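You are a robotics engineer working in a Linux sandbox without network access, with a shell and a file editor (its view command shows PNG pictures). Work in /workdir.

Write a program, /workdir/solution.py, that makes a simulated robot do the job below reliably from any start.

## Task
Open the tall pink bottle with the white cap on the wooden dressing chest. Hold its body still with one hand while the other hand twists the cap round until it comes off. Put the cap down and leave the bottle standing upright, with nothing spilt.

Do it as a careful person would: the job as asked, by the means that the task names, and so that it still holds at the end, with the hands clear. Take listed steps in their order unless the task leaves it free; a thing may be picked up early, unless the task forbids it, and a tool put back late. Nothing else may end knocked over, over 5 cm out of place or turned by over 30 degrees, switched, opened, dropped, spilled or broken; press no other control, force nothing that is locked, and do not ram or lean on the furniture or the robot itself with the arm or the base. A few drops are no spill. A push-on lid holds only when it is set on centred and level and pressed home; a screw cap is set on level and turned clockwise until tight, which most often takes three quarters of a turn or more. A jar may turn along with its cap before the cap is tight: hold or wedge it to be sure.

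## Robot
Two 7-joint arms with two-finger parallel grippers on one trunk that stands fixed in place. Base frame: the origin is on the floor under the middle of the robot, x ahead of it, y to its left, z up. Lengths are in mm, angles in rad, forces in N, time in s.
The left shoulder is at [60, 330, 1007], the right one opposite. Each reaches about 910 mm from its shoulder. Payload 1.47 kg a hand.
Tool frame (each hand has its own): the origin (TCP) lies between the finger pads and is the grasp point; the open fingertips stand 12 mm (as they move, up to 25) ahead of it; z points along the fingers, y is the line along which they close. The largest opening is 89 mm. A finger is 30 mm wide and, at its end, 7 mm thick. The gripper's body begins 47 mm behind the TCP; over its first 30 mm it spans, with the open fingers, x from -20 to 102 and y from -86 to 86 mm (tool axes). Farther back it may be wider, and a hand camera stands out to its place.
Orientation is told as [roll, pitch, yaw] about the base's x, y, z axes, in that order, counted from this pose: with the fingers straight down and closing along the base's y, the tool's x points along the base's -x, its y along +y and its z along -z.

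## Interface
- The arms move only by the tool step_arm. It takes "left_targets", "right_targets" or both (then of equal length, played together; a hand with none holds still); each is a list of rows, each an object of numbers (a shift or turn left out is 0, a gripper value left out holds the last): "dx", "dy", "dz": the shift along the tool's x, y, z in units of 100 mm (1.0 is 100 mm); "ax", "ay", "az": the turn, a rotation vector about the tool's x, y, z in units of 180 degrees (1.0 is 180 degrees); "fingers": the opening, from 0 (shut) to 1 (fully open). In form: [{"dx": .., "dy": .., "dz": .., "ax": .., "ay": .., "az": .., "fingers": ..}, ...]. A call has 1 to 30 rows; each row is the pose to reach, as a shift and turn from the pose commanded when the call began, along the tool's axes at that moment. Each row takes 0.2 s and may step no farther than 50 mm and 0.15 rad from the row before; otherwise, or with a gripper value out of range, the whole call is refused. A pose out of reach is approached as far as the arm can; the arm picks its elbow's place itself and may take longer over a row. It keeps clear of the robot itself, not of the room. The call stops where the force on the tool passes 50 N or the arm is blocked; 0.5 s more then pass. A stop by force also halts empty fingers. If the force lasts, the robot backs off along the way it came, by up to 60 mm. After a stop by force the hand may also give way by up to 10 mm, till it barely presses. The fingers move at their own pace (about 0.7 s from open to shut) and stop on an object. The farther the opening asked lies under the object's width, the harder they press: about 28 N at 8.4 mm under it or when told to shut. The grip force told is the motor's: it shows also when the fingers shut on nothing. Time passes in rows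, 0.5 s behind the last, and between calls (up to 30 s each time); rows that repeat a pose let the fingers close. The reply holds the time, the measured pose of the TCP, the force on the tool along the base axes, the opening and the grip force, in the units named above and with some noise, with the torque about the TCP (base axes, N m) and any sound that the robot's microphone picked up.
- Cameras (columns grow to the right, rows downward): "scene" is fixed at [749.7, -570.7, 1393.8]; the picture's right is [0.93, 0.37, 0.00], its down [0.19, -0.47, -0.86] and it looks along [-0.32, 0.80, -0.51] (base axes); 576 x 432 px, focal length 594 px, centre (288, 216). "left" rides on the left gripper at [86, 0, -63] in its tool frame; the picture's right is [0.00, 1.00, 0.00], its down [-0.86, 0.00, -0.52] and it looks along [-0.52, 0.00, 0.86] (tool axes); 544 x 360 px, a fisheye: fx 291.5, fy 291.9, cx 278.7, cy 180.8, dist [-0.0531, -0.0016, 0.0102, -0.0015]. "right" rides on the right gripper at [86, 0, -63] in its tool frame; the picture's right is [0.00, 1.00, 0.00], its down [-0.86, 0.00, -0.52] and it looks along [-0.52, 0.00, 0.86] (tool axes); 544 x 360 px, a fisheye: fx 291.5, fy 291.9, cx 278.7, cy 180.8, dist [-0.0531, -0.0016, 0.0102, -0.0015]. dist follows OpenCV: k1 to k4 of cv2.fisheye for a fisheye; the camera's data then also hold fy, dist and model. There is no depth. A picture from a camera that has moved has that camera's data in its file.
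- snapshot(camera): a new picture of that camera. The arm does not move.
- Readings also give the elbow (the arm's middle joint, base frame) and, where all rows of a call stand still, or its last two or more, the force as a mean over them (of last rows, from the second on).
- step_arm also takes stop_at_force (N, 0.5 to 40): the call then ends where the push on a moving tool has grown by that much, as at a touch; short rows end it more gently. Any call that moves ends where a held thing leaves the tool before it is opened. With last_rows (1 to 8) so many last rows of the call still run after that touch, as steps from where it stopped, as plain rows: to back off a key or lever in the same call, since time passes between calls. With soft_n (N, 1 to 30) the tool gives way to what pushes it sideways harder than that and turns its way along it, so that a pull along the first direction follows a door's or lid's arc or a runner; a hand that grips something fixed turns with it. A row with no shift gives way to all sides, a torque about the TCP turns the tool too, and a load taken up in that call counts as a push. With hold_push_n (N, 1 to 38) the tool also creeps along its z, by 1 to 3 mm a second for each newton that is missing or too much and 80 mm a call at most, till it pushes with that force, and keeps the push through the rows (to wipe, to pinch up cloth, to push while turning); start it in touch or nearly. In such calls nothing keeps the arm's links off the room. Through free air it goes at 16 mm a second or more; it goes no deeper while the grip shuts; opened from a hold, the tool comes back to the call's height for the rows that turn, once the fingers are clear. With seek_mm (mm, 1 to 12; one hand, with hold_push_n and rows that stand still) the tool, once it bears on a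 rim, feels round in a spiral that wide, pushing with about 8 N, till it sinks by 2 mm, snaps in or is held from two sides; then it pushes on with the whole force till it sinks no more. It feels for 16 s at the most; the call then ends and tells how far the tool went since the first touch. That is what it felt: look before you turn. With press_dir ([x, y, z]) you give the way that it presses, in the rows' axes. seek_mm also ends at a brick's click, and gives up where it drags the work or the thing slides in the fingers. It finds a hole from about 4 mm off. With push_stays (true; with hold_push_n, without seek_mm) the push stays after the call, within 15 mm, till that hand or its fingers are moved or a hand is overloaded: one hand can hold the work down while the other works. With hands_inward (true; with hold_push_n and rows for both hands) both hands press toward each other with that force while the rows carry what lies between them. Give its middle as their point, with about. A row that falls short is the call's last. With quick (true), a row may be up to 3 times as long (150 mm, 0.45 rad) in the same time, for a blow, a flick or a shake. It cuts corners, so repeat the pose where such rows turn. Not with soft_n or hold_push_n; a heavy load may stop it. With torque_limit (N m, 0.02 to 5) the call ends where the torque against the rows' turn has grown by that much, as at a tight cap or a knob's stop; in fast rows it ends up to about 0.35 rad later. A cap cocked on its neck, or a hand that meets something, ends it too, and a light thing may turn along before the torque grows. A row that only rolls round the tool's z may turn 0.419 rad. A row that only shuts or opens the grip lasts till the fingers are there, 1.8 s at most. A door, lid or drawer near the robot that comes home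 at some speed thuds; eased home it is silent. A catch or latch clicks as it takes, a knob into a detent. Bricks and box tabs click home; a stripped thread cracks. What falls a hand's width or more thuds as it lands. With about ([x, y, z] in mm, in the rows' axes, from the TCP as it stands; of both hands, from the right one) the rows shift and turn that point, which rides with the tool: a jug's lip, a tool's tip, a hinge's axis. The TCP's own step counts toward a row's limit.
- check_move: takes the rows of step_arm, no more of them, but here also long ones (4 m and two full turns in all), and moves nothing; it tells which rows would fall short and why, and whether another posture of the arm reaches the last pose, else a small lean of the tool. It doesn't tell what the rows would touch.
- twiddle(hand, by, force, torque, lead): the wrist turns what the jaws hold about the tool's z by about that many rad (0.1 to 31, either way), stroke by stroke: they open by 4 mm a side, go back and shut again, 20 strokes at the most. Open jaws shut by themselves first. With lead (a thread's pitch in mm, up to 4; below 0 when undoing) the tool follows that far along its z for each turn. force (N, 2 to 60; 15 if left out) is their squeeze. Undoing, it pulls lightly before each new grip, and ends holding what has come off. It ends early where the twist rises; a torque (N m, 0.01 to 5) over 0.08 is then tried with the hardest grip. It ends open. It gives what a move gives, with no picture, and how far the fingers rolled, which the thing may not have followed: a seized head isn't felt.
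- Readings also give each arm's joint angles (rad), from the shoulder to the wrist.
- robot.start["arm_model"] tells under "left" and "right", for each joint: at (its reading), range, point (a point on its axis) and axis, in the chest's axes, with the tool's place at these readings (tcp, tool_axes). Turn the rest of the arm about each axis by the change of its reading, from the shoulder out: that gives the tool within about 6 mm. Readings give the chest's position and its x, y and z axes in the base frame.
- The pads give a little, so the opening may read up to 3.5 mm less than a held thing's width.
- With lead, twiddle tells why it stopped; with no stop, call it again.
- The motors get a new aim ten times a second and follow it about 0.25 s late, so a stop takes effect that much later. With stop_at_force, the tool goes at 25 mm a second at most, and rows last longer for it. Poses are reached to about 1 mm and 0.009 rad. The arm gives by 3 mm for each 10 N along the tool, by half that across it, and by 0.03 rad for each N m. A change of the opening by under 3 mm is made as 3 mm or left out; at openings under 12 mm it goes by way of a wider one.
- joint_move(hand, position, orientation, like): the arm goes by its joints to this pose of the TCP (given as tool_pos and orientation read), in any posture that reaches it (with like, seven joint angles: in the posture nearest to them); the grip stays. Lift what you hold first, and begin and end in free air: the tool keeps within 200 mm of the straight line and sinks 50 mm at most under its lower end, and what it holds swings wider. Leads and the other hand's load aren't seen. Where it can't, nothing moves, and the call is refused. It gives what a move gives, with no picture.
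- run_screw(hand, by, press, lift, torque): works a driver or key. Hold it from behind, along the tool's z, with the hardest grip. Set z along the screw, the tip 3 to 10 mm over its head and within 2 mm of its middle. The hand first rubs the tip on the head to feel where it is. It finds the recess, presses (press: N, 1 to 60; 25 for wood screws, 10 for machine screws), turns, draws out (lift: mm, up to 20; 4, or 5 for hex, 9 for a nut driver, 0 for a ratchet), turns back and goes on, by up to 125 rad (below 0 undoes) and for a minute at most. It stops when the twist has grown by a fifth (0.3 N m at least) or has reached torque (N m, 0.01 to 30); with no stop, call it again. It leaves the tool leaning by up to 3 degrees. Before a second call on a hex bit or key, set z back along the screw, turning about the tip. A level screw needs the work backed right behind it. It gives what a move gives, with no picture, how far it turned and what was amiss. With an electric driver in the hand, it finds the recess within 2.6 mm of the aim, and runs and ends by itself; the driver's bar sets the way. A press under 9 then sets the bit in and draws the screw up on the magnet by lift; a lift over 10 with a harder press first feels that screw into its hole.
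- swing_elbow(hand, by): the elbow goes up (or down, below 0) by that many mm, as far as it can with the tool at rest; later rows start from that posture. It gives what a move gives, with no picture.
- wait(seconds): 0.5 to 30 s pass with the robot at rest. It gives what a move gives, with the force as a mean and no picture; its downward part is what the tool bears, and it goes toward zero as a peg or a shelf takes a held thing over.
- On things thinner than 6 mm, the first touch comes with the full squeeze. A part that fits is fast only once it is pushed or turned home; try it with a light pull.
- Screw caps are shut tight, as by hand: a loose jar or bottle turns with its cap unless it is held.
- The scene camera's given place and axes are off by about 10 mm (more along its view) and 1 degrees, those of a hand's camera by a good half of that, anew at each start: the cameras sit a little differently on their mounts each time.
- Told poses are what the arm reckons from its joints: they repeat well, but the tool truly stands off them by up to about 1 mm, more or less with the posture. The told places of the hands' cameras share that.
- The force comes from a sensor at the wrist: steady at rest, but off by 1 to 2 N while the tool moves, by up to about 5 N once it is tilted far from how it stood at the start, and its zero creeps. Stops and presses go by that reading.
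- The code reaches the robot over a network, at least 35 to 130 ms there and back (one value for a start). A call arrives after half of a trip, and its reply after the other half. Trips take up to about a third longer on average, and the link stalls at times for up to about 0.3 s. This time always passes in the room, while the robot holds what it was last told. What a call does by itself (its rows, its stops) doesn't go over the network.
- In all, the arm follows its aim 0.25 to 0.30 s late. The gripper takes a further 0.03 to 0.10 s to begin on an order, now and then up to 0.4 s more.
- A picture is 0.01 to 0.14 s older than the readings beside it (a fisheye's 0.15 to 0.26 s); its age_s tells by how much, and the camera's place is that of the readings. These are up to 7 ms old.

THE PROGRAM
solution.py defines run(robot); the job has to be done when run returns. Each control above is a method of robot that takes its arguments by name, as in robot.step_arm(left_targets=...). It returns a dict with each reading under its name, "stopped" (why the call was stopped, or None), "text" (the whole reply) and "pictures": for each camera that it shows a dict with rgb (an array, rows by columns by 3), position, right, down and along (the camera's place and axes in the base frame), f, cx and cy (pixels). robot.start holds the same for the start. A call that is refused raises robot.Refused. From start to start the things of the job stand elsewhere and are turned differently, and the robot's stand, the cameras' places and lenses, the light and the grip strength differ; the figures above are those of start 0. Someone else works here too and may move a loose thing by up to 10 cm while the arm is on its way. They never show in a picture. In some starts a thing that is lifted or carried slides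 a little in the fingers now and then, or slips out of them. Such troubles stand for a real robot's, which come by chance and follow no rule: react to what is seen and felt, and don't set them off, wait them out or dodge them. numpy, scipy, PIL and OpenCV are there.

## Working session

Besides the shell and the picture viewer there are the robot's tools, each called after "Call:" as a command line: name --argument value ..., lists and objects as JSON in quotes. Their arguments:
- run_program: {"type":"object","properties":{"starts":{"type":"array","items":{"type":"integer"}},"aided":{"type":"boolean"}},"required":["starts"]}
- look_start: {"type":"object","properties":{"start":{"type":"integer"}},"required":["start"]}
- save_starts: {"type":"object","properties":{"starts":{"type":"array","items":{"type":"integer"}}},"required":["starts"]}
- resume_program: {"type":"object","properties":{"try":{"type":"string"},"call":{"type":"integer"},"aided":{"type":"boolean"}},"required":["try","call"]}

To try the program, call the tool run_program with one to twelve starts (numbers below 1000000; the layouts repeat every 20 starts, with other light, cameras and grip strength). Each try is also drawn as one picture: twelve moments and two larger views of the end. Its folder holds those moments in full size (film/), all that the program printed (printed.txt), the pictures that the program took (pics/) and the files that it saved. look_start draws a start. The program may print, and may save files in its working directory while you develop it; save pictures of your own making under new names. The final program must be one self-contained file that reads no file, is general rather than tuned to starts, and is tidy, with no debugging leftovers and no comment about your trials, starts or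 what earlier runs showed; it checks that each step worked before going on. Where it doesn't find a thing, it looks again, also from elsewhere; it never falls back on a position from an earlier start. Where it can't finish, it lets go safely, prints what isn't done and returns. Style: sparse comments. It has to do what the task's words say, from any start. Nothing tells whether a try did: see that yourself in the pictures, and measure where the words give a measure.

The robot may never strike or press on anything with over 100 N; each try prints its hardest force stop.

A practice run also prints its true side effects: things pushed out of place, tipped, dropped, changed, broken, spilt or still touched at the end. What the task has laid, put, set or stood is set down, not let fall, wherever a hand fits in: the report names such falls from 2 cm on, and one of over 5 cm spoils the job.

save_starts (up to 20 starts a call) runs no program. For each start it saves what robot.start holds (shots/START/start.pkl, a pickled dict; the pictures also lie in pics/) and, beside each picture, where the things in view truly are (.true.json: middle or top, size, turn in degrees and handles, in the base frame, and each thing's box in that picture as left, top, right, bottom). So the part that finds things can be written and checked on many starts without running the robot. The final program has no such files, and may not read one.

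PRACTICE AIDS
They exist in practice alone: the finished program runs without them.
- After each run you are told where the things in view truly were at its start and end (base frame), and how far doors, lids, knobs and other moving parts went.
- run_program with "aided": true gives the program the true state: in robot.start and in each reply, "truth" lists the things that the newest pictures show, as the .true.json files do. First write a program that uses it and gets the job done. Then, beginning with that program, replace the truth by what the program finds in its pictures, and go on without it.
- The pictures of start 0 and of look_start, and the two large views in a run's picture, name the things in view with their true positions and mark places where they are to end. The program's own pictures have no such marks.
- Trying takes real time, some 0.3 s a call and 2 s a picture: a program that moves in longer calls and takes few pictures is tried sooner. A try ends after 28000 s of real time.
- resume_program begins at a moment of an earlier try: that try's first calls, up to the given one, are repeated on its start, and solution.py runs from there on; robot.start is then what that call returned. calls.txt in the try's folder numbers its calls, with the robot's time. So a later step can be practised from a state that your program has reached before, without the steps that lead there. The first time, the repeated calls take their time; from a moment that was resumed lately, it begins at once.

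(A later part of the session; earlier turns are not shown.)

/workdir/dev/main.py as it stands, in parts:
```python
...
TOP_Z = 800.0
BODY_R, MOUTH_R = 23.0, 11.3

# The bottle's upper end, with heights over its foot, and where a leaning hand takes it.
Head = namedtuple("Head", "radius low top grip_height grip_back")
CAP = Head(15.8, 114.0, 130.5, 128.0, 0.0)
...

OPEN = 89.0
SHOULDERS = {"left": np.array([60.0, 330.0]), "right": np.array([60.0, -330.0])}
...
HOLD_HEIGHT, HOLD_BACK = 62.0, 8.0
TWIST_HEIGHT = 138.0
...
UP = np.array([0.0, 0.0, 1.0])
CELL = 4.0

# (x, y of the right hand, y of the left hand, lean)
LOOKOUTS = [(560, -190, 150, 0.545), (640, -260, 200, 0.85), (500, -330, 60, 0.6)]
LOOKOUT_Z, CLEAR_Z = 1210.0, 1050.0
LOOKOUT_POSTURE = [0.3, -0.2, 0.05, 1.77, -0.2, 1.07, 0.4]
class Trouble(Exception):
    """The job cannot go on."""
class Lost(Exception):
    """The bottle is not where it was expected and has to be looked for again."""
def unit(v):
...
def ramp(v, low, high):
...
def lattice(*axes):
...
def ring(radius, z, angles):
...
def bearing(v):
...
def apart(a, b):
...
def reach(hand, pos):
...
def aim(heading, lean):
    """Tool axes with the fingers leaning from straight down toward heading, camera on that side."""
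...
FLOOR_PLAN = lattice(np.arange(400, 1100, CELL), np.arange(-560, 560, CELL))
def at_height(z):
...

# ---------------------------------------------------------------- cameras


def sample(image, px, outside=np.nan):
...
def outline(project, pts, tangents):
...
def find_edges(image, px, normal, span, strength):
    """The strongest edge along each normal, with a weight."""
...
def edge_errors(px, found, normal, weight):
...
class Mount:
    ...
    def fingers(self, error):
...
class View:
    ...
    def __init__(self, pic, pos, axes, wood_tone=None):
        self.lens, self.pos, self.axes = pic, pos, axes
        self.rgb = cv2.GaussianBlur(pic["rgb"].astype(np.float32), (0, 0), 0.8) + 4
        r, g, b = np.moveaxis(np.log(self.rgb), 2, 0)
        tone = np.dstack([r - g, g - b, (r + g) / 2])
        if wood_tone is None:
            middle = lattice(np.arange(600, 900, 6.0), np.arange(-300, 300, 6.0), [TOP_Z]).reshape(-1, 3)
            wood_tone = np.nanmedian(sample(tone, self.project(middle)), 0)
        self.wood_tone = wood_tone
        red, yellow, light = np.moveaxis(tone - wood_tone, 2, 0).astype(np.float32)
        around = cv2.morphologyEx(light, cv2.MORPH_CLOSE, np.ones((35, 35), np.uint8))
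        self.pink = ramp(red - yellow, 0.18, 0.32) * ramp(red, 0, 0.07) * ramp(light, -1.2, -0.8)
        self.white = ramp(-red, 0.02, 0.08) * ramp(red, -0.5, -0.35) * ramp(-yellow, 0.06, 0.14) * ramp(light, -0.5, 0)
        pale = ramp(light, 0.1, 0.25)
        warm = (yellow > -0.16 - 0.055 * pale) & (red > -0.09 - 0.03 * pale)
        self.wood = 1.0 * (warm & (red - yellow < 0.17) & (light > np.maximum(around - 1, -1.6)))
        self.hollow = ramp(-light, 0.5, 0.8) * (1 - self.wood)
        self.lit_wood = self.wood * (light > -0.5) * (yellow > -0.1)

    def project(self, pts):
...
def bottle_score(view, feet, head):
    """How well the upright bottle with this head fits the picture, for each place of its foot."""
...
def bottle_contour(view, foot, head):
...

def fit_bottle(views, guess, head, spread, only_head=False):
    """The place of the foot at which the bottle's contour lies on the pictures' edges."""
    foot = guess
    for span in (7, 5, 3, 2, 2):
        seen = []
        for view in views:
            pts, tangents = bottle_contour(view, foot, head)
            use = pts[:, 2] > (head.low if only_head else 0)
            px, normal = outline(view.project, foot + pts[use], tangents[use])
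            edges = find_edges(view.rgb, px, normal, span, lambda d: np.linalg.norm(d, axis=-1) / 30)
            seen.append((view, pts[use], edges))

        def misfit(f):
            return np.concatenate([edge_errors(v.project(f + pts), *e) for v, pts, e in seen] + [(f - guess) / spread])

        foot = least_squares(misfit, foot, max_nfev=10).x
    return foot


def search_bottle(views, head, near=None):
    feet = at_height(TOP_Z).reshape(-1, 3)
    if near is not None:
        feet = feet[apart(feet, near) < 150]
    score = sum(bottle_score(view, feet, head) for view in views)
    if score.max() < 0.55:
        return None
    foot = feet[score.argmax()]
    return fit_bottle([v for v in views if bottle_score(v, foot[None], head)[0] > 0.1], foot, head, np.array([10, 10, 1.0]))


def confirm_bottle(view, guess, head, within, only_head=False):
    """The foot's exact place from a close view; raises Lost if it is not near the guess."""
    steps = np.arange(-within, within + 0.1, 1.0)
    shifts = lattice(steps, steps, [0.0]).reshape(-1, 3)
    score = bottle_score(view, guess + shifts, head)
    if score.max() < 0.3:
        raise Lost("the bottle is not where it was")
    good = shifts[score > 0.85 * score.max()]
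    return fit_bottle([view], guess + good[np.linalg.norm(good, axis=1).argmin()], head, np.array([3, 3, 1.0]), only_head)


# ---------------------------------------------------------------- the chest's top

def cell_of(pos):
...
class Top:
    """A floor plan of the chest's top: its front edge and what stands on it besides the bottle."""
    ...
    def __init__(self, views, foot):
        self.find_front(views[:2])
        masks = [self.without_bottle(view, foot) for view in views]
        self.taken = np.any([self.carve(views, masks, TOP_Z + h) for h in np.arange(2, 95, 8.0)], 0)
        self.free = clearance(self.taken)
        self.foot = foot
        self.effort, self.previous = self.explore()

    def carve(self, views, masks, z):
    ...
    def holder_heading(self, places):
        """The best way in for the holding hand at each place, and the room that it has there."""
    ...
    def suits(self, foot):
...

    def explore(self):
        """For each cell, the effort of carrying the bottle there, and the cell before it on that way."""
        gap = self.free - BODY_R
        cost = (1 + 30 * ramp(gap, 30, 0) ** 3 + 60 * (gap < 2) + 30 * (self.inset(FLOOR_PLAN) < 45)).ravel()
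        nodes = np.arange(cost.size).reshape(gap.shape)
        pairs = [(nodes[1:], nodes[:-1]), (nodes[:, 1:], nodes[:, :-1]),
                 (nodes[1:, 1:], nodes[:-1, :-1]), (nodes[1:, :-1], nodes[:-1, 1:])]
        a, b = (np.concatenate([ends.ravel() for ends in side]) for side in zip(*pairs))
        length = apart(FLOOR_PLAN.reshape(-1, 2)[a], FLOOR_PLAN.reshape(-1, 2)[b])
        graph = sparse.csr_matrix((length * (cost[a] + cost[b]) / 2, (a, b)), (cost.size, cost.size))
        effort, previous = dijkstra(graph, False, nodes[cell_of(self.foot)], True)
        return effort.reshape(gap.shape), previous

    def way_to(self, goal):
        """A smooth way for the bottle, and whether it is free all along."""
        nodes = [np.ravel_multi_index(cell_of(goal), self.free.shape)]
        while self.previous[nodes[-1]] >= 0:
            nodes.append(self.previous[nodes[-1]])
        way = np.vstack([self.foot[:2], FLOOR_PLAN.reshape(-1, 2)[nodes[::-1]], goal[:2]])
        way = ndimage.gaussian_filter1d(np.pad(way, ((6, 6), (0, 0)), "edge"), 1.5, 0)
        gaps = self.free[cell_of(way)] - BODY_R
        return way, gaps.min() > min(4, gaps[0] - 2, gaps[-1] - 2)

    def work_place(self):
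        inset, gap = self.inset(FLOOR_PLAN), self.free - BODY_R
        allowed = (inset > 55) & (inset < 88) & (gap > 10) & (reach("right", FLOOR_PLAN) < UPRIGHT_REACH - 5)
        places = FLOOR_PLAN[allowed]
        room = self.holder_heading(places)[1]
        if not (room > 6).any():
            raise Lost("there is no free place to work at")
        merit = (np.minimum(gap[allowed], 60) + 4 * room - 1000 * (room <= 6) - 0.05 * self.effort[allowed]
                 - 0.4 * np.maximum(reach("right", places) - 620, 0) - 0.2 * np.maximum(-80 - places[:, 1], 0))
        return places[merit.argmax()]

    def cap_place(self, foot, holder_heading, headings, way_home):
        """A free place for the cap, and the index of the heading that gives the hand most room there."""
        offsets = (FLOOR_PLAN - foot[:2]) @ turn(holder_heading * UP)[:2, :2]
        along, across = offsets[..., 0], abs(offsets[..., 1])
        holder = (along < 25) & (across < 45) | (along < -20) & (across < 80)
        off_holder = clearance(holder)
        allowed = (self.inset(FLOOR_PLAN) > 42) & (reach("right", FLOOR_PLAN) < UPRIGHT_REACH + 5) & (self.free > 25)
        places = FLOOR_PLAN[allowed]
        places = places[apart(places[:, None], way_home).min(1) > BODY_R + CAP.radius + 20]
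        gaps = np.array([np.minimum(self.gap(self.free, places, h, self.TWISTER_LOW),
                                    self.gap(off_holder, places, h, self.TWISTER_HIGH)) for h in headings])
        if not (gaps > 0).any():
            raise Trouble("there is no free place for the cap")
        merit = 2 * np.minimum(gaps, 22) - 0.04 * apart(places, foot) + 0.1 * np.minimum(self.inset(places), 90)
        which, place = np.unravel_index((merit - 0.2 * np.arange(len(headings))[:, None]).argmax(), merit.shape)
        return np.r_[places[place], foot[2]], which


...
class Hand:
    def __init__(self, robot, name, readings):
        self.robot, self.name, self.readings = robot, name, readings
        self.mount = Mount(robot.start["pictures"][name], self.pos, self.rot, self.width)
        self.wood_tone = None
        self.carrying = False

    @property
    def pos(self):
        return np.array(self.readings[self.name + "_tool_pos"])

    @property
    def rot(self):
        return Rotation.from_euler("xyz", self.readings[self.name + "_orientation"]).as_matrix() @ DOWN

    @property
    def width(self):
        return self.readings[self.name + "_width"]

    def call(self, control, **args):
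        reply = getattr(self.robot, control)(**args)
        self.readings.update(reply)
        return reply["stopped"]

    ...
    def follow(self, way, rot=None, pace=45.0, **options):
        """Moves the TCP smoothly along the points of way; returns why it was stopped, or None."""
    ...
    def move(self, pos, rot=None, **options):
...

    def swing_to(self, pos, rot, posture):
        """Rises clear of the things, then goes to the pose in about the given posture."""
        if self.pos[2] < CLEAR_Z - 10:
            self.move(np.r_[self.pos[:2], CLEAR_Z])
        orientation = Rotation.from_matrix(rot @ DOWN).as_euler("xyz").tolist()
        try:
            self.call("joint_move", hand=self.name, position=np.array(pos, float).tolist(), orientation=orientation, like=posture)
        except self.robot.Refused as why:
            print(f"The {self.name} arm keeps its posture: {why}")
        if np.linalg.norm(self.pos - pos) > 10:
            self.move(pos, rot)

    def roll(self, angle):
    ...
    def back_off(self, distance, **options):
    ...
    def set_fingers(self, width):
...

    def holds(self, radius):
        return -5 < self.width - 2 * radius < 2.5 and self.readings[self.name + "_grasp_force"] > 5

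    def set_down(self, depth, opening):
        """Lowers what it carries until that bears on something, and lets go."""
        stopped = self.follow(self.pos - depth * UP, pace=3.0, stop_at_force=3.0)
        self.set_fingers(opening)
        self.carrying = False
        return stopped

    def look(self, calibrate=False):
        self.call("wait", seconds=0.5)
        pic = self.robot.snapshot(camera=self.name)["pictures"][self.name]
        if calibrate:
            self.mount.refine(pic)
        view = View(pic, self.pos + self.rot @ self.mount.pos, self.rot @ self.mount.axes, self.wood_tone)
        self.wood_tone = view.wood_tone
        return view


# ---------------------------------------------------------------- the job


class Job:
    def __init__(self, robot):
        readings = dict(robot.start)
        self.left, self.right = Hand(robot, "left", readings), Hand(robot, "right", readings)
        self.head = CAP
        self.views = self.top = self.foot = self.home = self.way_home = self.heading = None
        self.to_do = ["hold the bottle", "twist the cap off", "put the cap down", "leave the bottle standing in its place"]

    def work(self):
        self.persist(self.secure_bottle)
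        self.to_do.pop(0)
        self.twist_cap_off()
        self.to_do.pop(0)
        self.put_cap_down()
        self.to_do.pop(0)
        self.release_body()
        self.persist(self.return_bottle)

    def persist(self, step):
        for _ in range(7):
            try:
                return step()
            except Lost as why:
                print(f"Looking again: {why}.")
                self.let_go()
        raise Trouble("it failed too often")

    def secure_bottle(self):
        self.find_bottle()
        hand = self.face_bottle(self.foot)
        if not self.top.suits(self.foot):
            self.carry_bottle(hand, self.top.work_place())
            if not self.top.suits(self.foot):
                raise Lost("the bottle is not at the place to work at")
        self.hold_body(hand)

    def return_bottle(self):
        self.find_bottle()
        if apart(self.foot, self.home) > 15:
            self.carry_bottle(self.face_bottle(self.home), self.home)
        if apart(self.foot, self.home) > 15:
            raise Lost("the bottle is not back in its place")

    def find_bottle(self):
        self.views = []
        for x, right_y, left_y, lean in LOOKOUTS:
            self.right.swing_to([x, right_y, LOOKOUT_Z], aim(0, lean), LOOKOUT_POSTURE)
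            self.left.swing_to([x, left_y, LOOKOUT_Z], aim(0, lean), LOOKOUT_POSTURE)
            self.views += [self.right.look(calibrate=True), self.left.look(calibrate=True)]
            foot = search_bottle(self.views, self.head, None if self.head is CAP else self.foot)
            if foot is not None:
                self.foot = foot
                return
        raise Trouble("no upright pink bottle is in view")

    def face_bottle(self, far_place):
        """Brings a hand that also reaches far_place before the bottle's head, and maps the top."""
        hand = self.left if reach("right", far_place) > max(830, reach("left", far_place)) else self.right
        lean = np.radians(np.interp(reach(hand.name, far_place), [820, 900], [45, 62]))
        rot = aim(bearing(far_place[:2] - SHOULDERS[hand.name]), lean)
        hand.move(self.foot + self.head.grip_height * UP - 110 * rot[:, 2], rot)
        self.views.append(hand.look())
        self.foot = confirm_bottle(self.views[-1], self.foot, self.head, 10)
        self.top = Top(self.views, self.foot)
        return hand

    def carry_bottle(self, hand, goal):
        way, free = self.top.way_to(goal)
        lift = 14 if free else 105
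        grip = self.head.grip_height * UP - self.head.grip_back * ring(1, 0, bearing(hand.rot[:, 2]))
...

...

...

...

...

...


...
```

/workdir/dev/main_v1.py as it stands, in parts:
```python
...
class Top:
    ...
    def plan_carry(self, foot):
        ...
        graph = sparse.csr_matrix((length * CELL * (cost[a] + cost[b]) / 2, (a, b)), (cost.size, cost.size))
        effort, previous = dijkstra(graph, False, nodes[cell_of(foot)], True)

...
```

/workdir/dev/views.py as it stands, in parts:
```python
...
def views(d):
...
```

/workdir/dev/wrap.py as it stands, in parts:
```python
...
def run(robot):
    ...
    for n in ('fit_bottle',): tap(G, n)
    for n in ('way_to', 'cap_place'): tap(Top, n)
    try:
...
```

```bash
cd /workdir/dev && cp main.py main_v2.py && python3 - <<'EOF'
s=open('main.py').read()
def rep(a,b):
    global s
    assert s.count(a)==1,a
    s=s.replace(a,b)
def between(a,b,new):
    global s
    i=s.index(a);j=s.index(b,i) if b else len(s)
    s=s[:i]+new+s[j:]

rep("MOUTH_R = 23.0, 11.3","MOUTH_R = 23.0, 11.55")
between('Head = namedtuple','OPEN = 89','''Head = namedtuple("Head", "radius low top grip_height")
CAP = Head(15.8, 114.0, 130.5, 131.0)
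NECK = Head(12.8, 111.0, 128.0, 138.0)

''')
between('def fit_bottle','# ---------------------------------------------------------------- the chest','''def fit_bottle(views, guess, head, spread, only_head=False):
    """The place of the foot at which the bottle's contour lies on the pictures' edges."""
    foot = guess
    for span in (7, 5, 3, 2, 2):
        seen = []
        for view in views:
            pts, tangents = bottle_contour(view, foot, head)
            use = pts[:, 2] > (head.low if only_head else 0)
            px, normal = outline(view.project, foot + pts[use], tangents[use])
            edges = find_edges(view.rgb, px, normal, span, lambda d: np.linalg.norm(d, axis=-1) / 30)
            seen.append((view, pts[use], edges))

        def misfit(f):
            errors = [edge_errors(view.project(f + pts), *edges) for view, pts, edges in seen]
            return np.concatenate(errors + [(f - guess) / [spread, spread, 0.7]])

        foot = least_squares(misfit, foot, max_nfev=10).x
    return on_top(foot)


def search_bottle(views, heads, near):
    """The upright bottle's foot and which of the heads it has, or None."""
    feet = at_height(TOP_Z).reshape(-1, 3)
    if near is not None:
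        feet = feet[apart(feet, near) < 250]
    scores = np.array([sum(bottle_score(view, feet, head) for view in views) for head in heads])
    if scores.max() < 0.55:
        return None
    which, place = np.unravel_index(scores.argmax(), scores.shape)
    foot, head = feet[place], heads[which]
    return fit_bottle([v for v in views if bottle_score(v, foot[None], head)[0] > 0.1], foot, head, 10), head


def confirm_bottle(view, guess, head, within, only_head=False):
    """The foot's exact place from a close view; raises Lost if it is not near the guess."""
    steps = np.arange(-within, within + 0.1, 1.0)
    shifts = lattice(steps, steps, [0.0]).reshape(-1, 3)
    score = bottle_score(view, guess + shifts, head)
    if score.max() < 0.3:
        raise Lost("the bottle is not where it was")
    good = shifts[score > 0.85 * score.max()]
    return fit_bottle([view], guess + good[np.linalg.norm(good, axis=1).argmin()], head, 3, only_head)


''')
rep('''# ---------------------------------------------------------------- cameras
''','''def on_top(pos):
    return np.r_[pos[:2], TOP_Z]


# ---------------------------------------------------------------- cameras
''')
rep('''        self.foot = foot
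        self.effort, self.previous = self.explore()
''','')
rep('def explore(self):','def explore(self, foot):')
rep('nodes[cell_of(self.foot)], True)','nodes[cell_of(foot)], True)')
between('    def way_to(','        inset, gap = self.inset','''    def way(self, foot, goal):
        """A smooth way for the bottle, and whether it is free all along."""
        previous = self.explore(foot)[1]
        nodes = [np.ravel_multi_index(cell_of(goal), self.free.shape)]
        while previous[nodes[-1]] >= 0:
            nodes.append(previous[nodes[-1]])
        way = np.vstack([foot[:2], FLOOR_PLAN.reshape(-1, 2)[nodes[::-1]], goal[:2]])
        way = ndimage.gaussian_filter1d(np.pad(way, ((6, 6), (0, 0)), "edge"), 1.5, 0)
        gaps = self.free[cell_of(way)] - BODY_R
        return way, gaps.min() > min(4, gaps[0] - 2, gaps[-1] - 2)

    def work_place(self, foot):
''')
rep('0.05 * self.effort[allowed]','0.05 * self.explore(foot)[0][allowed]')
rep('return places[merit.argmax()]','return on_top(places[merit.argmax()])')
rep('''        which, place = np.unravel_index((merit - 0.2 * np.arange(len(headings))[:, None]).argmax(), merit.shape)
        return np.r_[places[place], foot[2]], which''','''        which, place = np.unravel_index((merit - 0.5 * np.arange(len(headings))[:, None]).argmax(), merit.shape)
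        return on_top(places[place]), which''')
rep('''        self.carrying = False

    @property
    def pos(''','''        self.unloaded = 0.0

    @property
    def pos(''')
rep('''    def call(self, control''','''    @property
    def load(self):
        """How much more the hand bears than before its last grip, in N."""
        return self.unloaded - self.readings[self.name + "_contact_force"][2]

    def call(self, control''')
between('    def swing_to(','        orientation = Rot','''    def rise(self):
        """Goes up clear of the things, drawing in where the arm is stretched."""
        pos = self.pos
        if pos[2] < CLEAR_Z - 10:
            inward = unit(SHOULDERS[self.name] - pos[:2]) * np.clip(reach(self.name, pos) - 620, 0, 60)
            self.follow([np.r_[pos[:2], max(pos[2], CLEAR_Z - 80)], np.r_[pos[:2] + inward, CLEAR_Z]])

    def swing_to(self, pos, rot, posture):
        """Rises clear of the things, then goes to the pose in about the given posture."""
        self.rise()
        if self.pos[2] < CLEAR_Z - 40:
            raise Trouble(f"the {self.name} hand cannot get clear")
''')
between('    def holds(','    def look(','''    def holds(self, radius):
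        return -5 < self.width - 2 * radius < 2.5 and self.readings[self.name + "_grasp_force"] > 5

    def grip(self, radius, what):
        self.call("wait", seconds=0.5)
        self.unloaded = self.readings[self.name + "_contact_force"][2]
        self.set_fingers(0)
        if not self.holds(radius):
            raise Lost(f"the fingers missed {what}")

    def carry(self, way, lift):
        """Takes the gripped bottle along the way in short legs, for as long as its weight hangs in the hand."""
        stopped = self.follow(self.pos + lift * UP, pace=15)
        way = np.c_[way, np.full(len(way), self.pos[2])]
        run = np.r_[0, np.cumsum(apart(way[1:], way[:-1]))]
        for leg in np.split(way, np.searchsorted(run, np.arange(LEG, run[-1] - 5, LEG))):
            if stopped or self.load < 0.3:
                break
            stopped = self.follow(leg, pace=8, stop_at_force=3.0)

    def set_down(self, depth, opening):
        """Lowers what it still carries until that bears on something, and lets go."""
        if self.width > 15 and self.load > -1.2:
            self.follow(self.pos - depth * UP, pace=3.0, stop_at_force=3.0)
        self.set_fingers(opening)

''')
rep('CELL = 4.0\n','CELL = 4.0\nLOW_LIFT, HIGH_LIFT, LEG = 14.0, 105.0, 24.0\n')
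between('# (x, y of the right hand','LOOKOUT_Z,','''Lookout = namedtuple("Lookout", "x right_y left_y lean")
LOOKOUTS = [Lookout(560, -190, 150, 0.545), Lookout(640, -260, 200, 0.85), Lookout(500, -330, 60, 0.6)]
''')
between('class Job:',None,'''class Job:
    def __init__(self, robot):
        readings = dict(robot.start)
        self.left, self.right = Hand(robot, "left", readings), Hand(robot, "right", readings)
        self.heads = [CAP]
        self.head = self.foot = self.home = self.cap = self.heading = self.views = self.top = None
        self.lookouts = 1

    def work(self):
        self.persist(self.open_bottle)
        self.persist(self.return_bottle)

    def undone(self):
        steps = {
            "twist the cap off": self.head is not NECK,
            "put the cap down": self.cap is None,
            "leave the bottle standing in its place": self.home is not None and apart(self.foot, self.home) > 25,
        }
        return [step for step, open_still in steps.items() if open_still]

    def persist(self, step):
        for attempt in range(6):
            self.lookouts = 1 + attempt // 2
            try:
                return step()
            except Lost as why:
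                print(f"Looking again: {why}.")
                self.let_go()
        raise Trouble("it failed too often")

    def open_bottle(self):
        self.find_bottle()
        if self.head is NECK:
            return
        hand = self.face_bottle(self.foot)
        if not self.top.suits(self.foot):
            self.carry_bottle(hand, self.top.work_place(self.foot))
            if not self.top.suits(self.foot):
                raise Lost("the bottle is not at the place to work at")
        self.hold_body(hand)
        self.twist_cap_off()
        self.put_cap_down()
        self.left.set_fingers(OPEN)
        self.left.back_off(110, pace=20)

    def return_bottle(self):
        self.find_bottle()
        if self.head is CAP:
            raise Trouble("the cap is still on the bottle")
        if apart(self.foot, self.home) > 25:
            self.carry_bottle(self.face_bottle(self.home), self.home)

    def look_out(self, hand, lookout):
        y = lookout.left_y if hand is self.left else lookout.right_y
        hand.swing_to([lookout.x, y, LOOKOUT_Z], aim(0, lookout.lean), LOOKOUT_POSTURE)

    def find_bottle(self):
        self.views = []
        for count, lookout in enumerate(LOOKOUTS, 1):
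            self.look_out(self.right, lookout)
            self.look_out(self.left, lookout)
            self.views += [self.right.look(calibrate=True), self.left.look(calibrate=True)]
            found = count >= self.lookouts and search_bottle(self.views, self.heads, self.foot)
            if found:
                self.foot, self.head = found
                return
        raise Trouble("no upright pink bottle is in view")

    def face_bottle(self, far_place):
        """Brings a hand that also reaches far_place before the bottle's head, and maps the top."""
        hand = self.left if reach("right", far_place) > max(830, reach("left", far_place)) else self.right
        lean = np.radians(np.interp(reach(hand.name, far_place), [820, 900], [45, 62]))
        rot = aim(bearing(far_place[:2] - SHOULDERS[hand.name]), lean)
        hand.move(self.foot + self.head.grip_height * UP - 110 * rot[:, 2], rot)
        self.views.append(hand.look())
        self.foot = confirm_bottle(self.views[-1], self.foot, self.head, 10)
        self.top = Top(self.views, self.foot)
        return hand

    def carry_bottle(self, hand, goal):
        """Carries the bottle by its head, and takes it anew wherever it has slid in the fingers."""
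        rot = hand.rot
        grip = self.head.grip_height * UP - ring(3, 0, bearing(rot[:, 2]))
        for _ in range(12):
            hand.move(self.foot + grip - 45 * rot[:, 2], rot, pace=20)
            self.foot = confirm_bottle(hand.look(), self.foot, self.head, 6)
            way, free = self.top.way(self.foot, goal)
            lift = LOW_LIFT if free else HIGH_LIFT
            hand.move(self.foot + grip, rot, pace=10, stop_at_force=8)
            hand.grip(self.head.radius, "the bottle's head")
            if self.home is None:
                self.home = self.foot
            hand.carry(way + grip[:2], lift)
            hand.set_down(lift + 10, OPEN)
            self.foot = on_top(hand.pos - grip)
            hand.back_off(110, pace=25)
            self.foot = confirm_bottle(hand.look(), self.foot, self.head, 25)
            if apart(self.foot, goal) < 10:
                return
            print("The bottle stands short of its goal; taking it anew.")
        raise Trouble("the bottle keeps sliding in the fingers")

    def hold_body(self, carrier):
        left, right = self.left, self.right
        aside = bearing(self.foot[:2] - SHOULDERS["right"]) - 0.4
        right.swing_to(np.r_[SHOULDERS["right"], 0] + ring(600, 1080, aside), aim(aside, 0), [aside, 0.6, 0, 1, 0, 1.5, 0])
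        if carrier is left:
            self.look_out(left, LOOKOUTS[0])
        self.heading = self.top.holder_heading(self.foot)[0]
        rot = aim(self.heading, np.pi / 2)
        grip = HOLD_HEIGHT * UP - HOLD_BACK * rot[:, 2]
        ready = self.foot + grip - 90 * rot[:, 2]
        left.move(ready + 145 * UP, rot)
        confirm_bottle(left.look(), self.foot, CAP, 10)
        left.move(ready, rot, pace=30)
        self.foot = confirm_bottle(left.look(), self.foot, CAP, 8)
        left.move(self.foot + grip, rot, pace=10, stop_at_force=8)
        self.foot = confirm_bottle(left.look(), self.foot, CAP, 6, only_head=True)
        if np.linalg.norm(self.foot + grip - left.pos) > 1.5:
            left.move(self.foot + grip, rot)
        left.grip(BODY_R, "the bottle's body")
        self.foot = confirm_bottle(left.look(), self.foot, CAP, 4, only_head=True)
        if self.home is None:
            self.home = self.foot

    def twist_cap_off(self):
        right = self.right
        rot = aim(bearing(self.foot[:2] - SHOULDERS["right"]), 0)
        right.move(self.foot + (TWIST_HEIGHT + 62) * UP, rot)
        seen = fit_bottle([right.look()], self.foot, CAP, 3, only_head=True)
        foot = (self.foot + seen) / 2 if apart(seen, self.foot) < 4 else self.foot
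        right.set_fingers(2 * CAP.radius + 20)
        right.move(foot + TWIST_HEIGHT * UP, rot, pace=10, stop_at_force=8)
        right.grip(CAP.radius, "the cap")
        self.heads = [CAP, NECK]
        for _ in range(4):
            stopped = right.call("twiddle", hand="right", by=-9.0, force=30, torque=2.0, lead=-3.0)
            if not self.left.holds(BODY_R):
                raise Lost("the bottle left the holding hand")
            if "come off" in (stopped or "") and right.holds(CAP.radius):
                return
        raise Lost("the cap did not come off")

    def put_cap_down(self):
        right = self.right
        rolls = sorted(np.linspace(-2.6, 2.6, 21) - right.readings["right_joint angles"][6], key=abs)
        headings = bearing(right.rot[:, 0]) - np.array(rolls)
        place, which = self.top.cap_place(self.foot, self.heading, headings, self.top.way(self.foot, self.home)[0])
        rot = aim(headings[which], 0)
        right.move(self.foot + (TWIST_HEIGHT + 32) * UP, pace=10, stop_at_force=6)
        if abs(rolls[which]) > 0.6:
            right.roll(rolls[which])
        right.move(np.r_[place[:2], right.pos[2]], rot)
        right.move(place + (TWIST_HEIGHT - CAP.low + 16) * UP, rot)
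        if not right.holds(CAP.radius):
            raise Lost("the cap left the fingers")
        right.set_down(26, 2 * CAP.radius + 16)
        right.back_off(150, pace=30)
        right.set_fingers(OPEN)
        right.look()
        self.cap = place

    def let_go(self):
        for hand in (self.right, self.left):
            if hand.pos[2] < TOP_Z + 190:
                hand.set_fingers(OPEN if hand is self.left else hand.width + 16)
                hand.follow(hand.pos - 70 * hand.rot[:, 2], pace=20)
                hand.rise()
            if hand.width < OPEN - 3:
                hand.set_fingers(OPEN)


def run(robot):
    job = Job(robot)
    try:
        job.work()
        print("Done: the cap is off and put down, and the bottle stands upright in its place.")
    except (Trouble, Lost, robot.Refused) as why:
        print(f"Gave up: {why}. Not done: {', '.join(job.undone())}.")
        job.let_go()
''')
open('main.py','w').write(s)
w=open('wrap.py').read().replace("'way_to'","'way'");open('wrap.py','w').write(w)
EOF
cat > t25.py <<'EOF'
from views import *
np.set_printoptions(precision=1,suppress=True,linewidth=200)
for d,pairs in [('006_start55',[(4,6),(58,60),(80,82)]),('006_start60',[(4,6),(60,62)])]:
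    V=views(d)
    for a,b in pairs:print(search_bottle([V[a],V[b]],[CAP,NECK],None),V[b].truth['rose water bottle']['centre'])
V=views('006_start55');top=Top([V[4],V[6],V[9]],np.array([701,147,800.]));w=top.work_place(np.array([701,147,800.]));print(w,top.way(np.array([701,147,800.]),w)[1])
EOF
python3 t25.py; cat main.py wrap.py > ../solution.py; python3 -m pyflakes main.py 2>&1 | head
```

```text
(array([701.2, 146.6, 800. ]), Head(radius=15.8, low=114.0, top=130.5, grip_height=131.0)) [701.0, 147.0, 864.0]
(array([643.8, -79.6, 800. ]), Head(radius=12.8, low=111.0, top=128.0, grip_height=138.0)) [644.0, -80.0, 864.0]
(array([680.5, 119.2, 800. ]), Head(radius=12.8, low=111.0, top=128.0, grip_height=138.0)) [681.0, 119.0, 864.0]
(array([730.6,  27.6, 800. ]), Head(radius=15.8, low=114.0, top=130.5, grip_height=131.0)) [730.0, 28.0, 864.0]
(array([694.2, 143.1, 800. ]), Head(radius=12.8, low=111.0, top=128.0, grip_height=138.0)) [570.0, 20.0, 864.0]
[644. -80. 800.] True
python3.13: No module named pyflakes
```

```bash
cd /workdir/dev && cat > t26.py <<'EOF'
from allviews import *
np.set_printoptions(precision=2,suppress=True,linewidth=200)
def tone(v):
    r,g,b=np.moveaxis(np.log(v.rgb),2,0);return np.dstack([r-g,g-b,(r+g)/2])-v.wood_tone
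for name,V,T in list(load())[::2]:
  for v in V[:3:2]:
    f=np.r_[T['rose water bottle']['centre'][:2],800.];fa=bearing(v.pos-f)
    pts=f+np.vstack([ring(21,z,fa+np.linspace(-1,1,9)) for z in (88,76,8)])
    t=sample(tone(v),v.project(pts))
    d=np.array(T['hair dryer']['centre'],float)+[-40,-30,20]+lattice(np.arange(-15,16,5.),np.arange(-50,50,5.),[0.]).reshape(-1,3)
    u=sample(tone(v),v.project(d))
    print(name[4:],'bottle',*np.nanpercentile(t,[15,50,85],0).T,'dryer',*np.nanpercentile(u,[15,50,85],0).T)
EOF
python3 t26.py
```

```text
start20 bottle [0.16 0.22 0.26] [-0.28 -0.22 -0.12] [-0.29 -0.04  0.19] dryer [0.26 0.32 0.38] [-0.44 -0.37 -0.31] [-1.16 -1.03 -0.82]
start20 bottle [0.17 0.21 0.22] [-0.28 -0.24 -0.14] [-0.17  0.05  0.11] dryer [0.28 0.31 0.39] [-0.43 -0.37 -0.32] [-1.11 -0.95 -0.78]
start26 bottle [0.19 0.23 0.31] [-0.29 -0.23 -0.13] [-0.44 -0.12  0.07] dryer [0.27 0.35 0.42] [-0.45 -0.39 -0.34] [-1.29 -1.14 -0.91]
start26 bottle [0.02 0.23 0.25] [-0.29 -0.26 -0.11] [-0.25 -0.11 -0.04] dryer [0.29 0.33 0.36] [-0.42 -0.37 -0.33] [-1.17 -1.06 -0.89]
start28 bottle [0.15 0.19 0.22] [-0.31 -0.26 -0.17] [-0.14  0.06  0.24] dryer [0.27 0.33 0.38] [-0.46 -0.38 -0.33] [-1.2  -1.09 -0.87]
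start28 bottle [0.18 0.22 0.24] [-0.3  -0.26 -0.13] [-0.14 -0.01  0.06] dryer [0.29 0.33 0.43] [-0.47 -0.38 -0.35] [-1.21 -0.99 -0.82]
start31 bottle [0.06 0.12 0.22] [-0.27 -0.21 -0.09] [-0.4  -0.11  0.19] dryer [0.15 0.23 0.26] [-0.48 -0.46 -0.42] [-0.69 -0.6  -0.43]
start31 bottle [0.11 0.18 0.21] [-0.29 -0.24 -0.16] [-0.55 -0.08  0.11] dryer [0.16 0.24 0.26] [-0.49 -0.47 -0.39] [-0.67 -0.59 -0.42]
start34 bottle [0.15 0.22 0.29] [-0.28 -0.2  -0.07] [-0.39 -0.16  0.09] dryer [0.24 0.29 0.32] [-0.49 -0.46 -0.41] [-0.89 -0.79 -0.73]
start34 bottle [0.17 0.2  0.23] [-0.31 -0.28 -0.16] [-0.35  0.11  0.25] dryer [0.19 0.27 0.31] [-0.49 -0.46 -0.35] [-0.81 -0.67 -0.49]
start38 bottle [0.13 0.24 0.34] [-0.25 -0.19 -0.12] [-0.62 -0.5  -0.33] dryer [0.1  0.2  0.24] [-0.5  -0.48 -0.41] [-0.52 -0.32 -0.23]
start38 bottle [0.2  0.24 0.25] [-0.31 -0.27 -0.11] [-0.46 -0.16  0.06] dryer [0.22 0.24 0.25] [-0.54 -0.51 -0.44] [-0.43 -0.31 -0.21]
start40 bottle [0.18 0.23 0.28] [-0.32 -0.27 -0.2 ] [-0.28 -0.02  0.26] dryer [0.24 0.32 0.36] [-0.49 -0.43 -0.36] [-1.21 -1.07 -0.89]
start40 bottle [0.17 0.22 0.22] [-0.31 -0.28 -0.18] [-0.24 -0.03  0.02] dryer [0.27 0.31 0.36] [-0.49 -0.42 -0.39] [-1.19 -1.09 -0.91]
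start48 bottle [0.17 0.19 0.22] [-0.29 -0.25 -0.14] [-0.2  -0.    0.18] dryer [0.26 0.33 0.39] [-0.46 -0.4  -0.34] [-1.24 -1.12 -0.87]
start48 bottle [0.1  0.2  0.22] [-0.29 -0.26 -0.16] [-0.28 -0.06 -0.02] dryer [0.3  0.33 0.45] [-0.48 -0.41 -0.36] [-1.4  -1.13 -0.95]
start55 bottle [0.24 0.28 0.33] [-0.25 -0.18 -0.1 ] [-0.74 -0.35 -0.29] dryer [0.13 0.23 0.25] [-0.49 -0.47 -0.27] [-0.59 -0.47 -0.41]
start55 bottle [0.02 0.26 0.3 ] [-0.28 -0.23 -0.16] [-0.53 -0.36 -0.29] dryer [0.04 0.23 0.25] [-0.49 -0.47 -0.05] [-0.51 -0.4  -0.2 ]
start55 bottle [0.24 0.29 0.32] [-0.24 -0.19 -0.1 ] [-0.64 -0.35 -0.31] dryer [0.14 0.22 0.25] [-0.49 -0.47 -0.28] [-0.61 -0.47 -0.4 ]
start55 bottle [0.01 0.27 0.3 ] [-0.28 -0.21 -0.16] [-0.5  -0.41 -0.31] dryer [0.03 0.22 0.25] [-0.49 -0.47 -0.01] [-0.51 -0.4  -0.16]
```

```bash
cd /workdir/dev && python3 - <<'EOF'
s=open('main.py').read()
old='''        self.pink = ramp(red - yellow, 0.18, 0.32) * ramp(red, 0, 0.07) * ramp(light, -1.2, -0.8)
'''
new='''        not_purple = ramp(yellow, -0.43, -0.33) * ramp(light, -1.2, -0.8)
        self.pink = ramp(red - yellow, 0.18, 0.32) * ramp(red, 0, 0.07) * not_purple
'''
assert old in s
open('main.py','w').write(s.replace(old,new))
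EOF
cat > t27.py <<'EOF'
from allviews import *
np.set_printoptions(precision=2,suppress=True,linewidth=200)
feet=at_height(TOP_Z).reshape(-1,3)
def go(name,V,T):
    f=np.array(T['rose water bottle']['centre'],float);near=apart(feet,f)<15;far=apart(feet,f)>50;o=[]
    for h in(CAP,NECK):
        s=sum(bottle_score(v,feet,h) for v in V);o+=['%.2f / %.2f at %s'%(s[near].max(),s[far].max(),feet[far][s[far].argmax()][:2])]
    print(name,*o,sep='   ')
for name,V,T in load():go(name,V[:2],T)
for d,pairs in [('006_start55',[(58,60),(80,82)]),('006_start60',[(60,62),(96,98)])]:
    V=views(d)
    for a,b in pairs:go(d+' open',[V[a],V[b]],V[b].truth)
EOF
python3 t27.py; cat main.py wrap.py > ../solution.py
```

```text
003_start20   1.80 / 0.37 at [ 784. -292.]   0.00 / 0.46 at [716. 228.]
003_start23   1.60 / 0.21 at [ 848. -340.]   0.15 / 0.25 at [764. 124.]
003_start26   1.57 / 0.37 at [ 788. -300.]   0.00 / 0.43 at [732. 232.]
003_start27   1.48 / 0.33 at [ 788. -292.]   0.00 / 0.37 at [732. 232.]
003_start28   1.67 / 0.32 at [ 792. -300.]   0.00 / 0.36 at [736. 228.]
003_start29   1.83 / 0.33 at [ 888. -296.]   0.00 / 0.28 at [784. 304.]
003_start31   1.58 / 0.24 at [ 836. -344.]   0.16 / 0.26 at [768. 124.]
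003_start32   1.68 / 0.23 at [ 832. -396.]   0.00 / 0.23 at [696. 120.]
003_start34   1.64 / 0.36 at [ 840. -292.]   0.06 / 0.26 at [748. 292.]
003_start35   1.74 / 0.34 at [ 884. -296.]   0.23 / 0.27 at [796. 288.]
003_start38   1.28 / 0.20 at [ 852. -388.]   0.08 / 0.35 at [ 696. -176.]
003_start39   1.73 / 0.21 at [ 848. -388.]   0.13 / 0.23 at [696. 124.]
005_start40   1.80 / 0.32 at [ 796. -300.]   0.00 / 0.35 at [676. 160.]
005_start49   1.84 / 0.42 at [ 884. -296.]   0.00 / 0.24 at [776. 296.]
006_start48   1.77 / 0.40 at [ 788. -300.]   0.00 / 0.41 at [672. 168.]
006_start51   1.66 / 0.21 at [ 848. -336.]   0.15 / 0.27 at [764. 120.]
006_start55   1.64 / 0.33 at [ 892. -292.]   0.14 / 0.24 at [796. 288.]
006_start60   1.82 / 0.36 at [ 792. -300.]   0.00 / 0.48 at [716. 224.]
007_start55   1.66 / 0.32 at [ 892. -296.]   0.13 / 0.28 at [796. 288.]
006_start55 open   0.12 / 0.31 at [ 892. -292.]   1.22 / 0.27 at [796. 288.]
006_start55 open   0.07 / 0.34 at [ 892. -292.]   1.47 / 0.28 at [796. 288.]
006_start60 open   0.09 / 0.33 at [ 792. -292.]   1.32 / 0.38 at [688. 144.]
006_start60 open   0.10 / 0.37 at [ 792. -296.]   1.55 / 0.36 at [692. 144.]
```

```bash
cd /workdir/dev && python3 - <<'EOF'
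s=open('main.py').read()
def rep(a,b):
    global s
    assert s.count(a)==1,a
    s=s.replace(a,b)
rep('''    if near is not None:
        feet = feet[apart(feet, near) < 250]
''','')
rep('def search_bottle(views, heads, near):','def search_bottle(views, heads):')
rep('if scores.max() < 0.55:','if scores.max() < 0.3 * len(views):')
rep('search_bottle(self.views, self.heads, self.foot)','search_bottle(self.views, self.heads)')
open('main.py','w').write(s)
EOF
cat main.py wrap.py > ../solution.py
```

```text
(no output)
```

Call:
run_program --starts '[55,60,48,51]' --aided true

```text
start 55: the program ran to its end; ended at 176 s after 101 calls; force stops 0; side effects: none; picture: runs/008_start55/film.png
truly, at the start (base frame, mm): rose water bottle middle [701.0, 147.0, 864.0], turned -3.0 degrees; laundry door lever middle [431.0, 558.0, 1021.0], turned to -0.0 degrees (shut 0.0, open 40.0); rose water bottle cap middle [701.0, 147.0, 923.0], turned -3.0 degrees; laundry door middle [719.0, 568.0, 999.0], turned to 92.0 degrees (shut 0.0, open 100.0); comb middle [648.0, 225.0, 802.0], turned -95.0 degrees; stand of gel nail tips middle [688.0, -235.0, 812.0], turned -90.0 degrees
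truly, at the end (base frame, mm): rose water bottle middle [703.0, 148.0, 864.0], turned -3.0 degrees; comb middle [648.0, 225.0, 802.0], turned -95.0 degrees; hair dryer middle [841.0, 210.0, 840.0], turned -90.0 degrees; nail polish bottle middle [767.0, -105.0, 835.0], turned -90.0 degrees; lipstick middle [827.0, -75.0, 836.0], turned -90.0 degrees; hair dryer switch middle [863.0, 250.0, 845.0], turned to -11.0 degrees (shut -11.0, open 11.0); dressing chest left top drawer middle [771.0, 217.0, 678.0], slid to 0.0 (shut 0.0, open 351.0); rose water bottle cap middle [631.0, -230.0, 808.0], turned -21.0 degrees; stand of gel nail tips middle [688.0, -235.0, 812.0], turned -90.0 degrees; hair dryer cord middle [1022.0, 206.0, 819.0]
truly, parts that move: laundry door lever turns from 0 (shut) to 40 (open) degrees: -0 at the start, -0 to -0 on the way, -0 at the end; laundry door turns from 0 (shut) to 100 (open) degrees: 92 at the start, 92 to 92 on the way, 92 at the end; hair dryer switch turns from -11 (shut) to 11 (open) degrees: -11 at the start, -11 to -11 on the way, -11 at the end; dressing chest left top drawer slides from 0 (shut) to 351 (open) mm: 0 at the start, 0 to 0 on the way, 0 at the end; dressing chest right top drawer slides from 0 (shut) to 351 (open) mm: 0 at the start, 0 to 0 on the way, 0 at the end; hair dryer wall switch turns from -11 (shut) to 11 (open) degrees: 11 at the start, 11 to 11 on the way, 11 at the end; dressing chest left third drawer slides from 0 (shut) to 351 (open) mm: 0 at the start, 0 to 0 on the way, 0 at the end; nail curing lamp start button slides from 0 (shut) to 3 (open) mm: -0 at the start, -0 to -0 on the way, -0 at the end
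Done: the cap is off and put down, and the bottle stands upright in its place.

start 60: the program ran to its end; ended at 169 s after 96 calls; force stops 0; side effects: none; picture: runs/008_start60/film.png
truly, at the start (base frame, mm): rose water bottle middle [730.0, 28.0, 864.0], turned 105.0 degrees; comb middle [548.0, 225.0, 802.0], turned -95.0 degrees; rose water bottle cap middle [730.0, 28.0, 923.0], turned 105.0 degrees; stand of gel nail tips middle [588.0, -235.0, 812.0], turned -90.0 degrees; laundry door lever middle [331.0, 558.0, 1021.0], turned to -0.0 degrees (shut 0.0, open 40.0); hair dryer middle [740.0, 210.0, 840.0], turned -90.0 degrees
truly, at the end (base frame, mm): rose water bottle middle [730.0, 29.0, 864.0], turned 105.0 degrees; rose water bottle cap middle [661.0, -52.0, 808.0], turned 89.0 degrees; nail polish bottle middle [804.0, -105.0, 835.0], turned -90.0 degrees; lipstick middle [864.0, -75.0, 836.0], turned -90.0 degrees; hair dryer middle [740.0, 210.0, 840.0], turned -90.0 degrees; stand of gel nail tips middle [588.0, -235.0, 812.0], turned -90.0 degrees; nail curing lamp middle [788.0, -235.0, 844.0], turned -90.0 degrees; nail curing lamp start button middle [773.0, -280.0, 890.0], slid to -0.0 (shut 0.0, open 3.0); hair dryer switch middle [763.0, 250.0, 845.0], turned to -11.0 degrees (shut -11.0, open 11.0); comb middle [548.0, 225.0, 802.0], turned -95.0 degrees; nail curing lamp plug middle [969.0, -215.0, 980.0], turned -90.0 degrees; dressing chest right top drawer middle [671.0, -167.0, 678.0], slid to 0.0 (shut 0.0, open 351.0); nail curing lamp cord middle [935.0, -228.0, 846.0]; hair dryer cord middle [922.0, 206.0, 819.0]; dressing chest left top drawer middle [671.0, 217.0, 678.0], slid to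 0.0 (shut 0.0, open 351.0); nail curing lamp wall switch middle [968.0, -278.0, 980.0], turned to 11.0 degrees (shut -11.0, open 11.0)
truly, parts that move: laundry door lever turns from 0 (shut) to 40 (open) degrees: -0 at the start, -0 to -0 on the way, -0 at the end; nail curing lamp start button slides from 0 (shut) to 3 (open) mm: -0 at the start, -0 to -0 on the way, -0 at the end; hair dryer switch turns from -11 (shut) to 11 (open) degrees: -11 at the start, -11 to -11 on the way, -11 at the end; dressing chest right top drawer slides from 0 (shut) to 351 (open) mm: 0 at the start, 0 to 0 on the way, 0 at the end; dressing chest left top drawer slides from 0 (shut) to 351 (open) mm: 0 at the start, 0 to 0 on the way, 0 at the end; nail curing lamp wall switch turns from -11 (shut) to 11 (open) degrees: 11 at the start, 11 to 11 on the way, 11 at the end; hair dryer wall switch turns from -11 (shut) to 11 (open) degrees: 11 at the start, 11 to 11 on the way, 11 at the end; dressing chest right third drawer slides from 0 (shut) to 351 (open) mm: 0 at the start, 0 to 0 on the way, 0 at the end
Done: the cap is off and put down, and the bottle stands upright in its place.

start 48: the program ran to its end; ended at 182 s after 101 calls; force stops 0; side effects: none; picture: runs/008_start48/film.png
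truly, at the start (base frame, mm): rose water bottle middle [742.0, -63.0, 864.0], turned 124.0 degrees; comb middle [548.0, 225.0, 802.0], turned -95.0 degrees; nail polish bottle middle [628.0, -37.0, 835.0], turned -90.0 degrees; stand of gel nail tips middle [588.0, -235.0, 812.0], turned -90.0 degrees; lipstick middle [688.0, -7.0, 836.0], turned -90.0 degrees; hair dryer middle [740.0, 210.0, 840.0], turned -90.0 degrees; laundry door lever middle [331.0, 558.0, 1021.0], turned to -0.0 degrees (shut 0.0, open 40.0); rose water bottle cap middle [742.0, -63.0, 923.0], turned 124.0 degrees
truly, at the end (base frame, mm): rose water bottle middle [741.0, -62.0, 864.0], turned 123.0 degrees; lipstick middle [688.0, -7.0, 836.0], turned -90.0 degrees; nail polish bottle middle [628.0, -37.0, 835.0], turned -90.0 degrees; nail curing lamp start button middle [773.0, -280.0, 890.0], slid to -0.0 (shut 0.0, open 3.0); nail curing lamp middle [788.0, -235.0, 844.0], turned -90.0 degrees; stand of gel nail tips middle [588.0, -235.0, 812.0], turned -90.0 degrees; rose water bottle cap middle [600.0, 72.0, 808.0], turned 91.0 degrees; nail curing lamp plug middle [969.0, -215.0, 980.0], turned -90.0 degrees; dressing chest right top drawer middle [671.0, -167.0, 678.0], slid to 0.0 (shut 0.0, open 351.0); nail curing lamp cord middle [935.0, -228.0, 846.0]; nail curing lamp wall switch middle [968.0, -278.0, 980.0], turned to 11.0 degrees (shut -11.0, open 11.0); hair dryer middle [740.0, 210.0, 840.0], turned -90.0 degrees; hair dryer switch middle [763.0, 250.0, 845.0], turned to -11.0 degrees (shut -11.0, open 11.0); comb middle [548.0, 225.0, 802.0], turned -95.0 degrees; hair dryer cord middle [922.0, 206.0, 819.0]
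truly, parts that move: laundry door lever turns from 0 (shut) to 40 (open) degrees: -0 at the start, -0 to -0 on the way, -0 at the end; nail curing lamp start button slides from 0 (shut) to 3 (open) mm: -0 at the start, -0 to -0 on the way, -0 at the end; hair dryer switch turns from -11 (shut) to 11 (open) degrees: -11 at the start, -11 to -11 on the way, -11 at the end; dressing chest right top drawer slides from 0 (shut) to 351 (open) mm: 0 at the start, 0 to 0 on the way, 0 at the end; nail curing lamp wall switch turns from -11 (shut) to 11 (open) degrees: 11 at the start, 11 to 11 on the way, 11 at the end; dressing chest left top drawer slides from 0 (shut) to 351 (open) mm: 0 at the start, 0 to 0 on the way, 0 at the end; dressing chest right third drawer slides from 0 (shut) to 351 (open) mm: 0 at the start, 0 to 0 on the way, 0 at the end; hair dryer wall switch turns from -11 (shut) to 11 (open) degrees: 11 at the start, 11 to 11 on the way, 11 at the end
Done: the cap is off and put down, and the bottle stands upright in its place.

start 51: the program ran to its end; ended at 161 s after 93 calls; force stops 0; side effects: none; picture: runs/008_start51/film.png
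truly, at the start (base frame, mm): rose water bottle middle [685.0, -76.0, 864.0], turned 8.0 degrees; comb middle [598.0, 175.0, 802.0], turned -95.0 degrees; rose water bottle cap middle [685.0, -76.0, 923.0], turned 8.0 degrees; laundry door lever middle [381.0, 508.0, 1021.0], turned to -0.0 degrees (shut 0.0, open 40.0); nail polish bottle middle [618.0, -155.0, 835.0], turned -90.0 degrees
truly, at the end (base frame, mm): rose water bottle middle [685.0, -77.0, 864.0], turned 7.0 degrees; lipstick middle [678.0, -125.0, 836.0], turned -90.0 degrees; nail polish bottle middle [618.0, -155.0, 835.0], turned -90.0 degrees; rose water bottle cap middle [584.0, -260.0, 808.0], turned -11.0 degrees; stand of gel nail tips middle [638.0, -285.0, 812.0], turned -90.0 degrees; nail curing lamp start button middle [823.0, -330.0, 890.0], slid to -0.0 (shut 0.0, open 3.0); nail curing lamp middle [838.0, -285.0, 844.0], turned -90.0 degrees; comb middle [598.0, 175.0, 802.0], turned -95.0 degrees; hair dryer middle [791.0, 160.0, 840.0], turned -90.0 degrees; dressing chest right top drawer middle [721.0, -217.0, 678.0], slid to 0.0 (shut 0.0, open 351.0); hair dryer switch middle [813.0, 200.0, 845.0], turned to -11.0 degrees (shut -11.0, open 11.0); nail curing lamp plug middle [1019.0, -265.0, 980.0], turned -90.0 degrees; laundry door middle [669.0, 518.0, 999.0], turned to 92.0 degrees (shut 0.0, open 100.0); laundry door lever middle [381.0, 508.0, 1021.0], turned to -0.0 degrees (shut 0.0, open 40.0); nail curing lamp cord middle [985.0, -278.0, 846.0]; dressing chest left top drawer middle [721.0, 167.0, 678.0], slid to 0.0 (shut 0.0, open 351.0)
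truly, parts that move: laundry door lever turns from 0 (shut) to 40 (open) degrees: -0 at the start, -0 to -0 on the way, -0 at the end; nail curing lamp start button slides from 0 (shut) to 3 (open) mm: -0 at the start, -0 to -0 on the way, -0 at the end; laundry door turns from 0 (shut) to 100 (open) degrees: 92 at the start, 92 to 92 on the way, 92 at the end; hair dryer switch turns from -11 (shut) to 11 (open) degrees: -11 at the start, -11 to -11 on the way, -11 at the end; dressing chest right top drawer slides from 0 (shut) to 351 (open) mm: 0 at the start, 0 to 0 on the way, 0 at the end; dressing chest left top drawer slides from 0 (shut) to 351 (open) mm: 0 at the start, 0 to 0 on the way, 0 at the end; nail curing lamp wall switch turns from -11 (shut) to 11 (open) degrees: 11 at the start, 11 to 11 on the way, 11 at the end; dressing chest left third drawer slides from 0 (shut) to 351 (open) mm: 0 at the start, 0 to 0 on the way, 0 at the end
Done: the cap is off and put down, and the bottle stands upright in its place.
```

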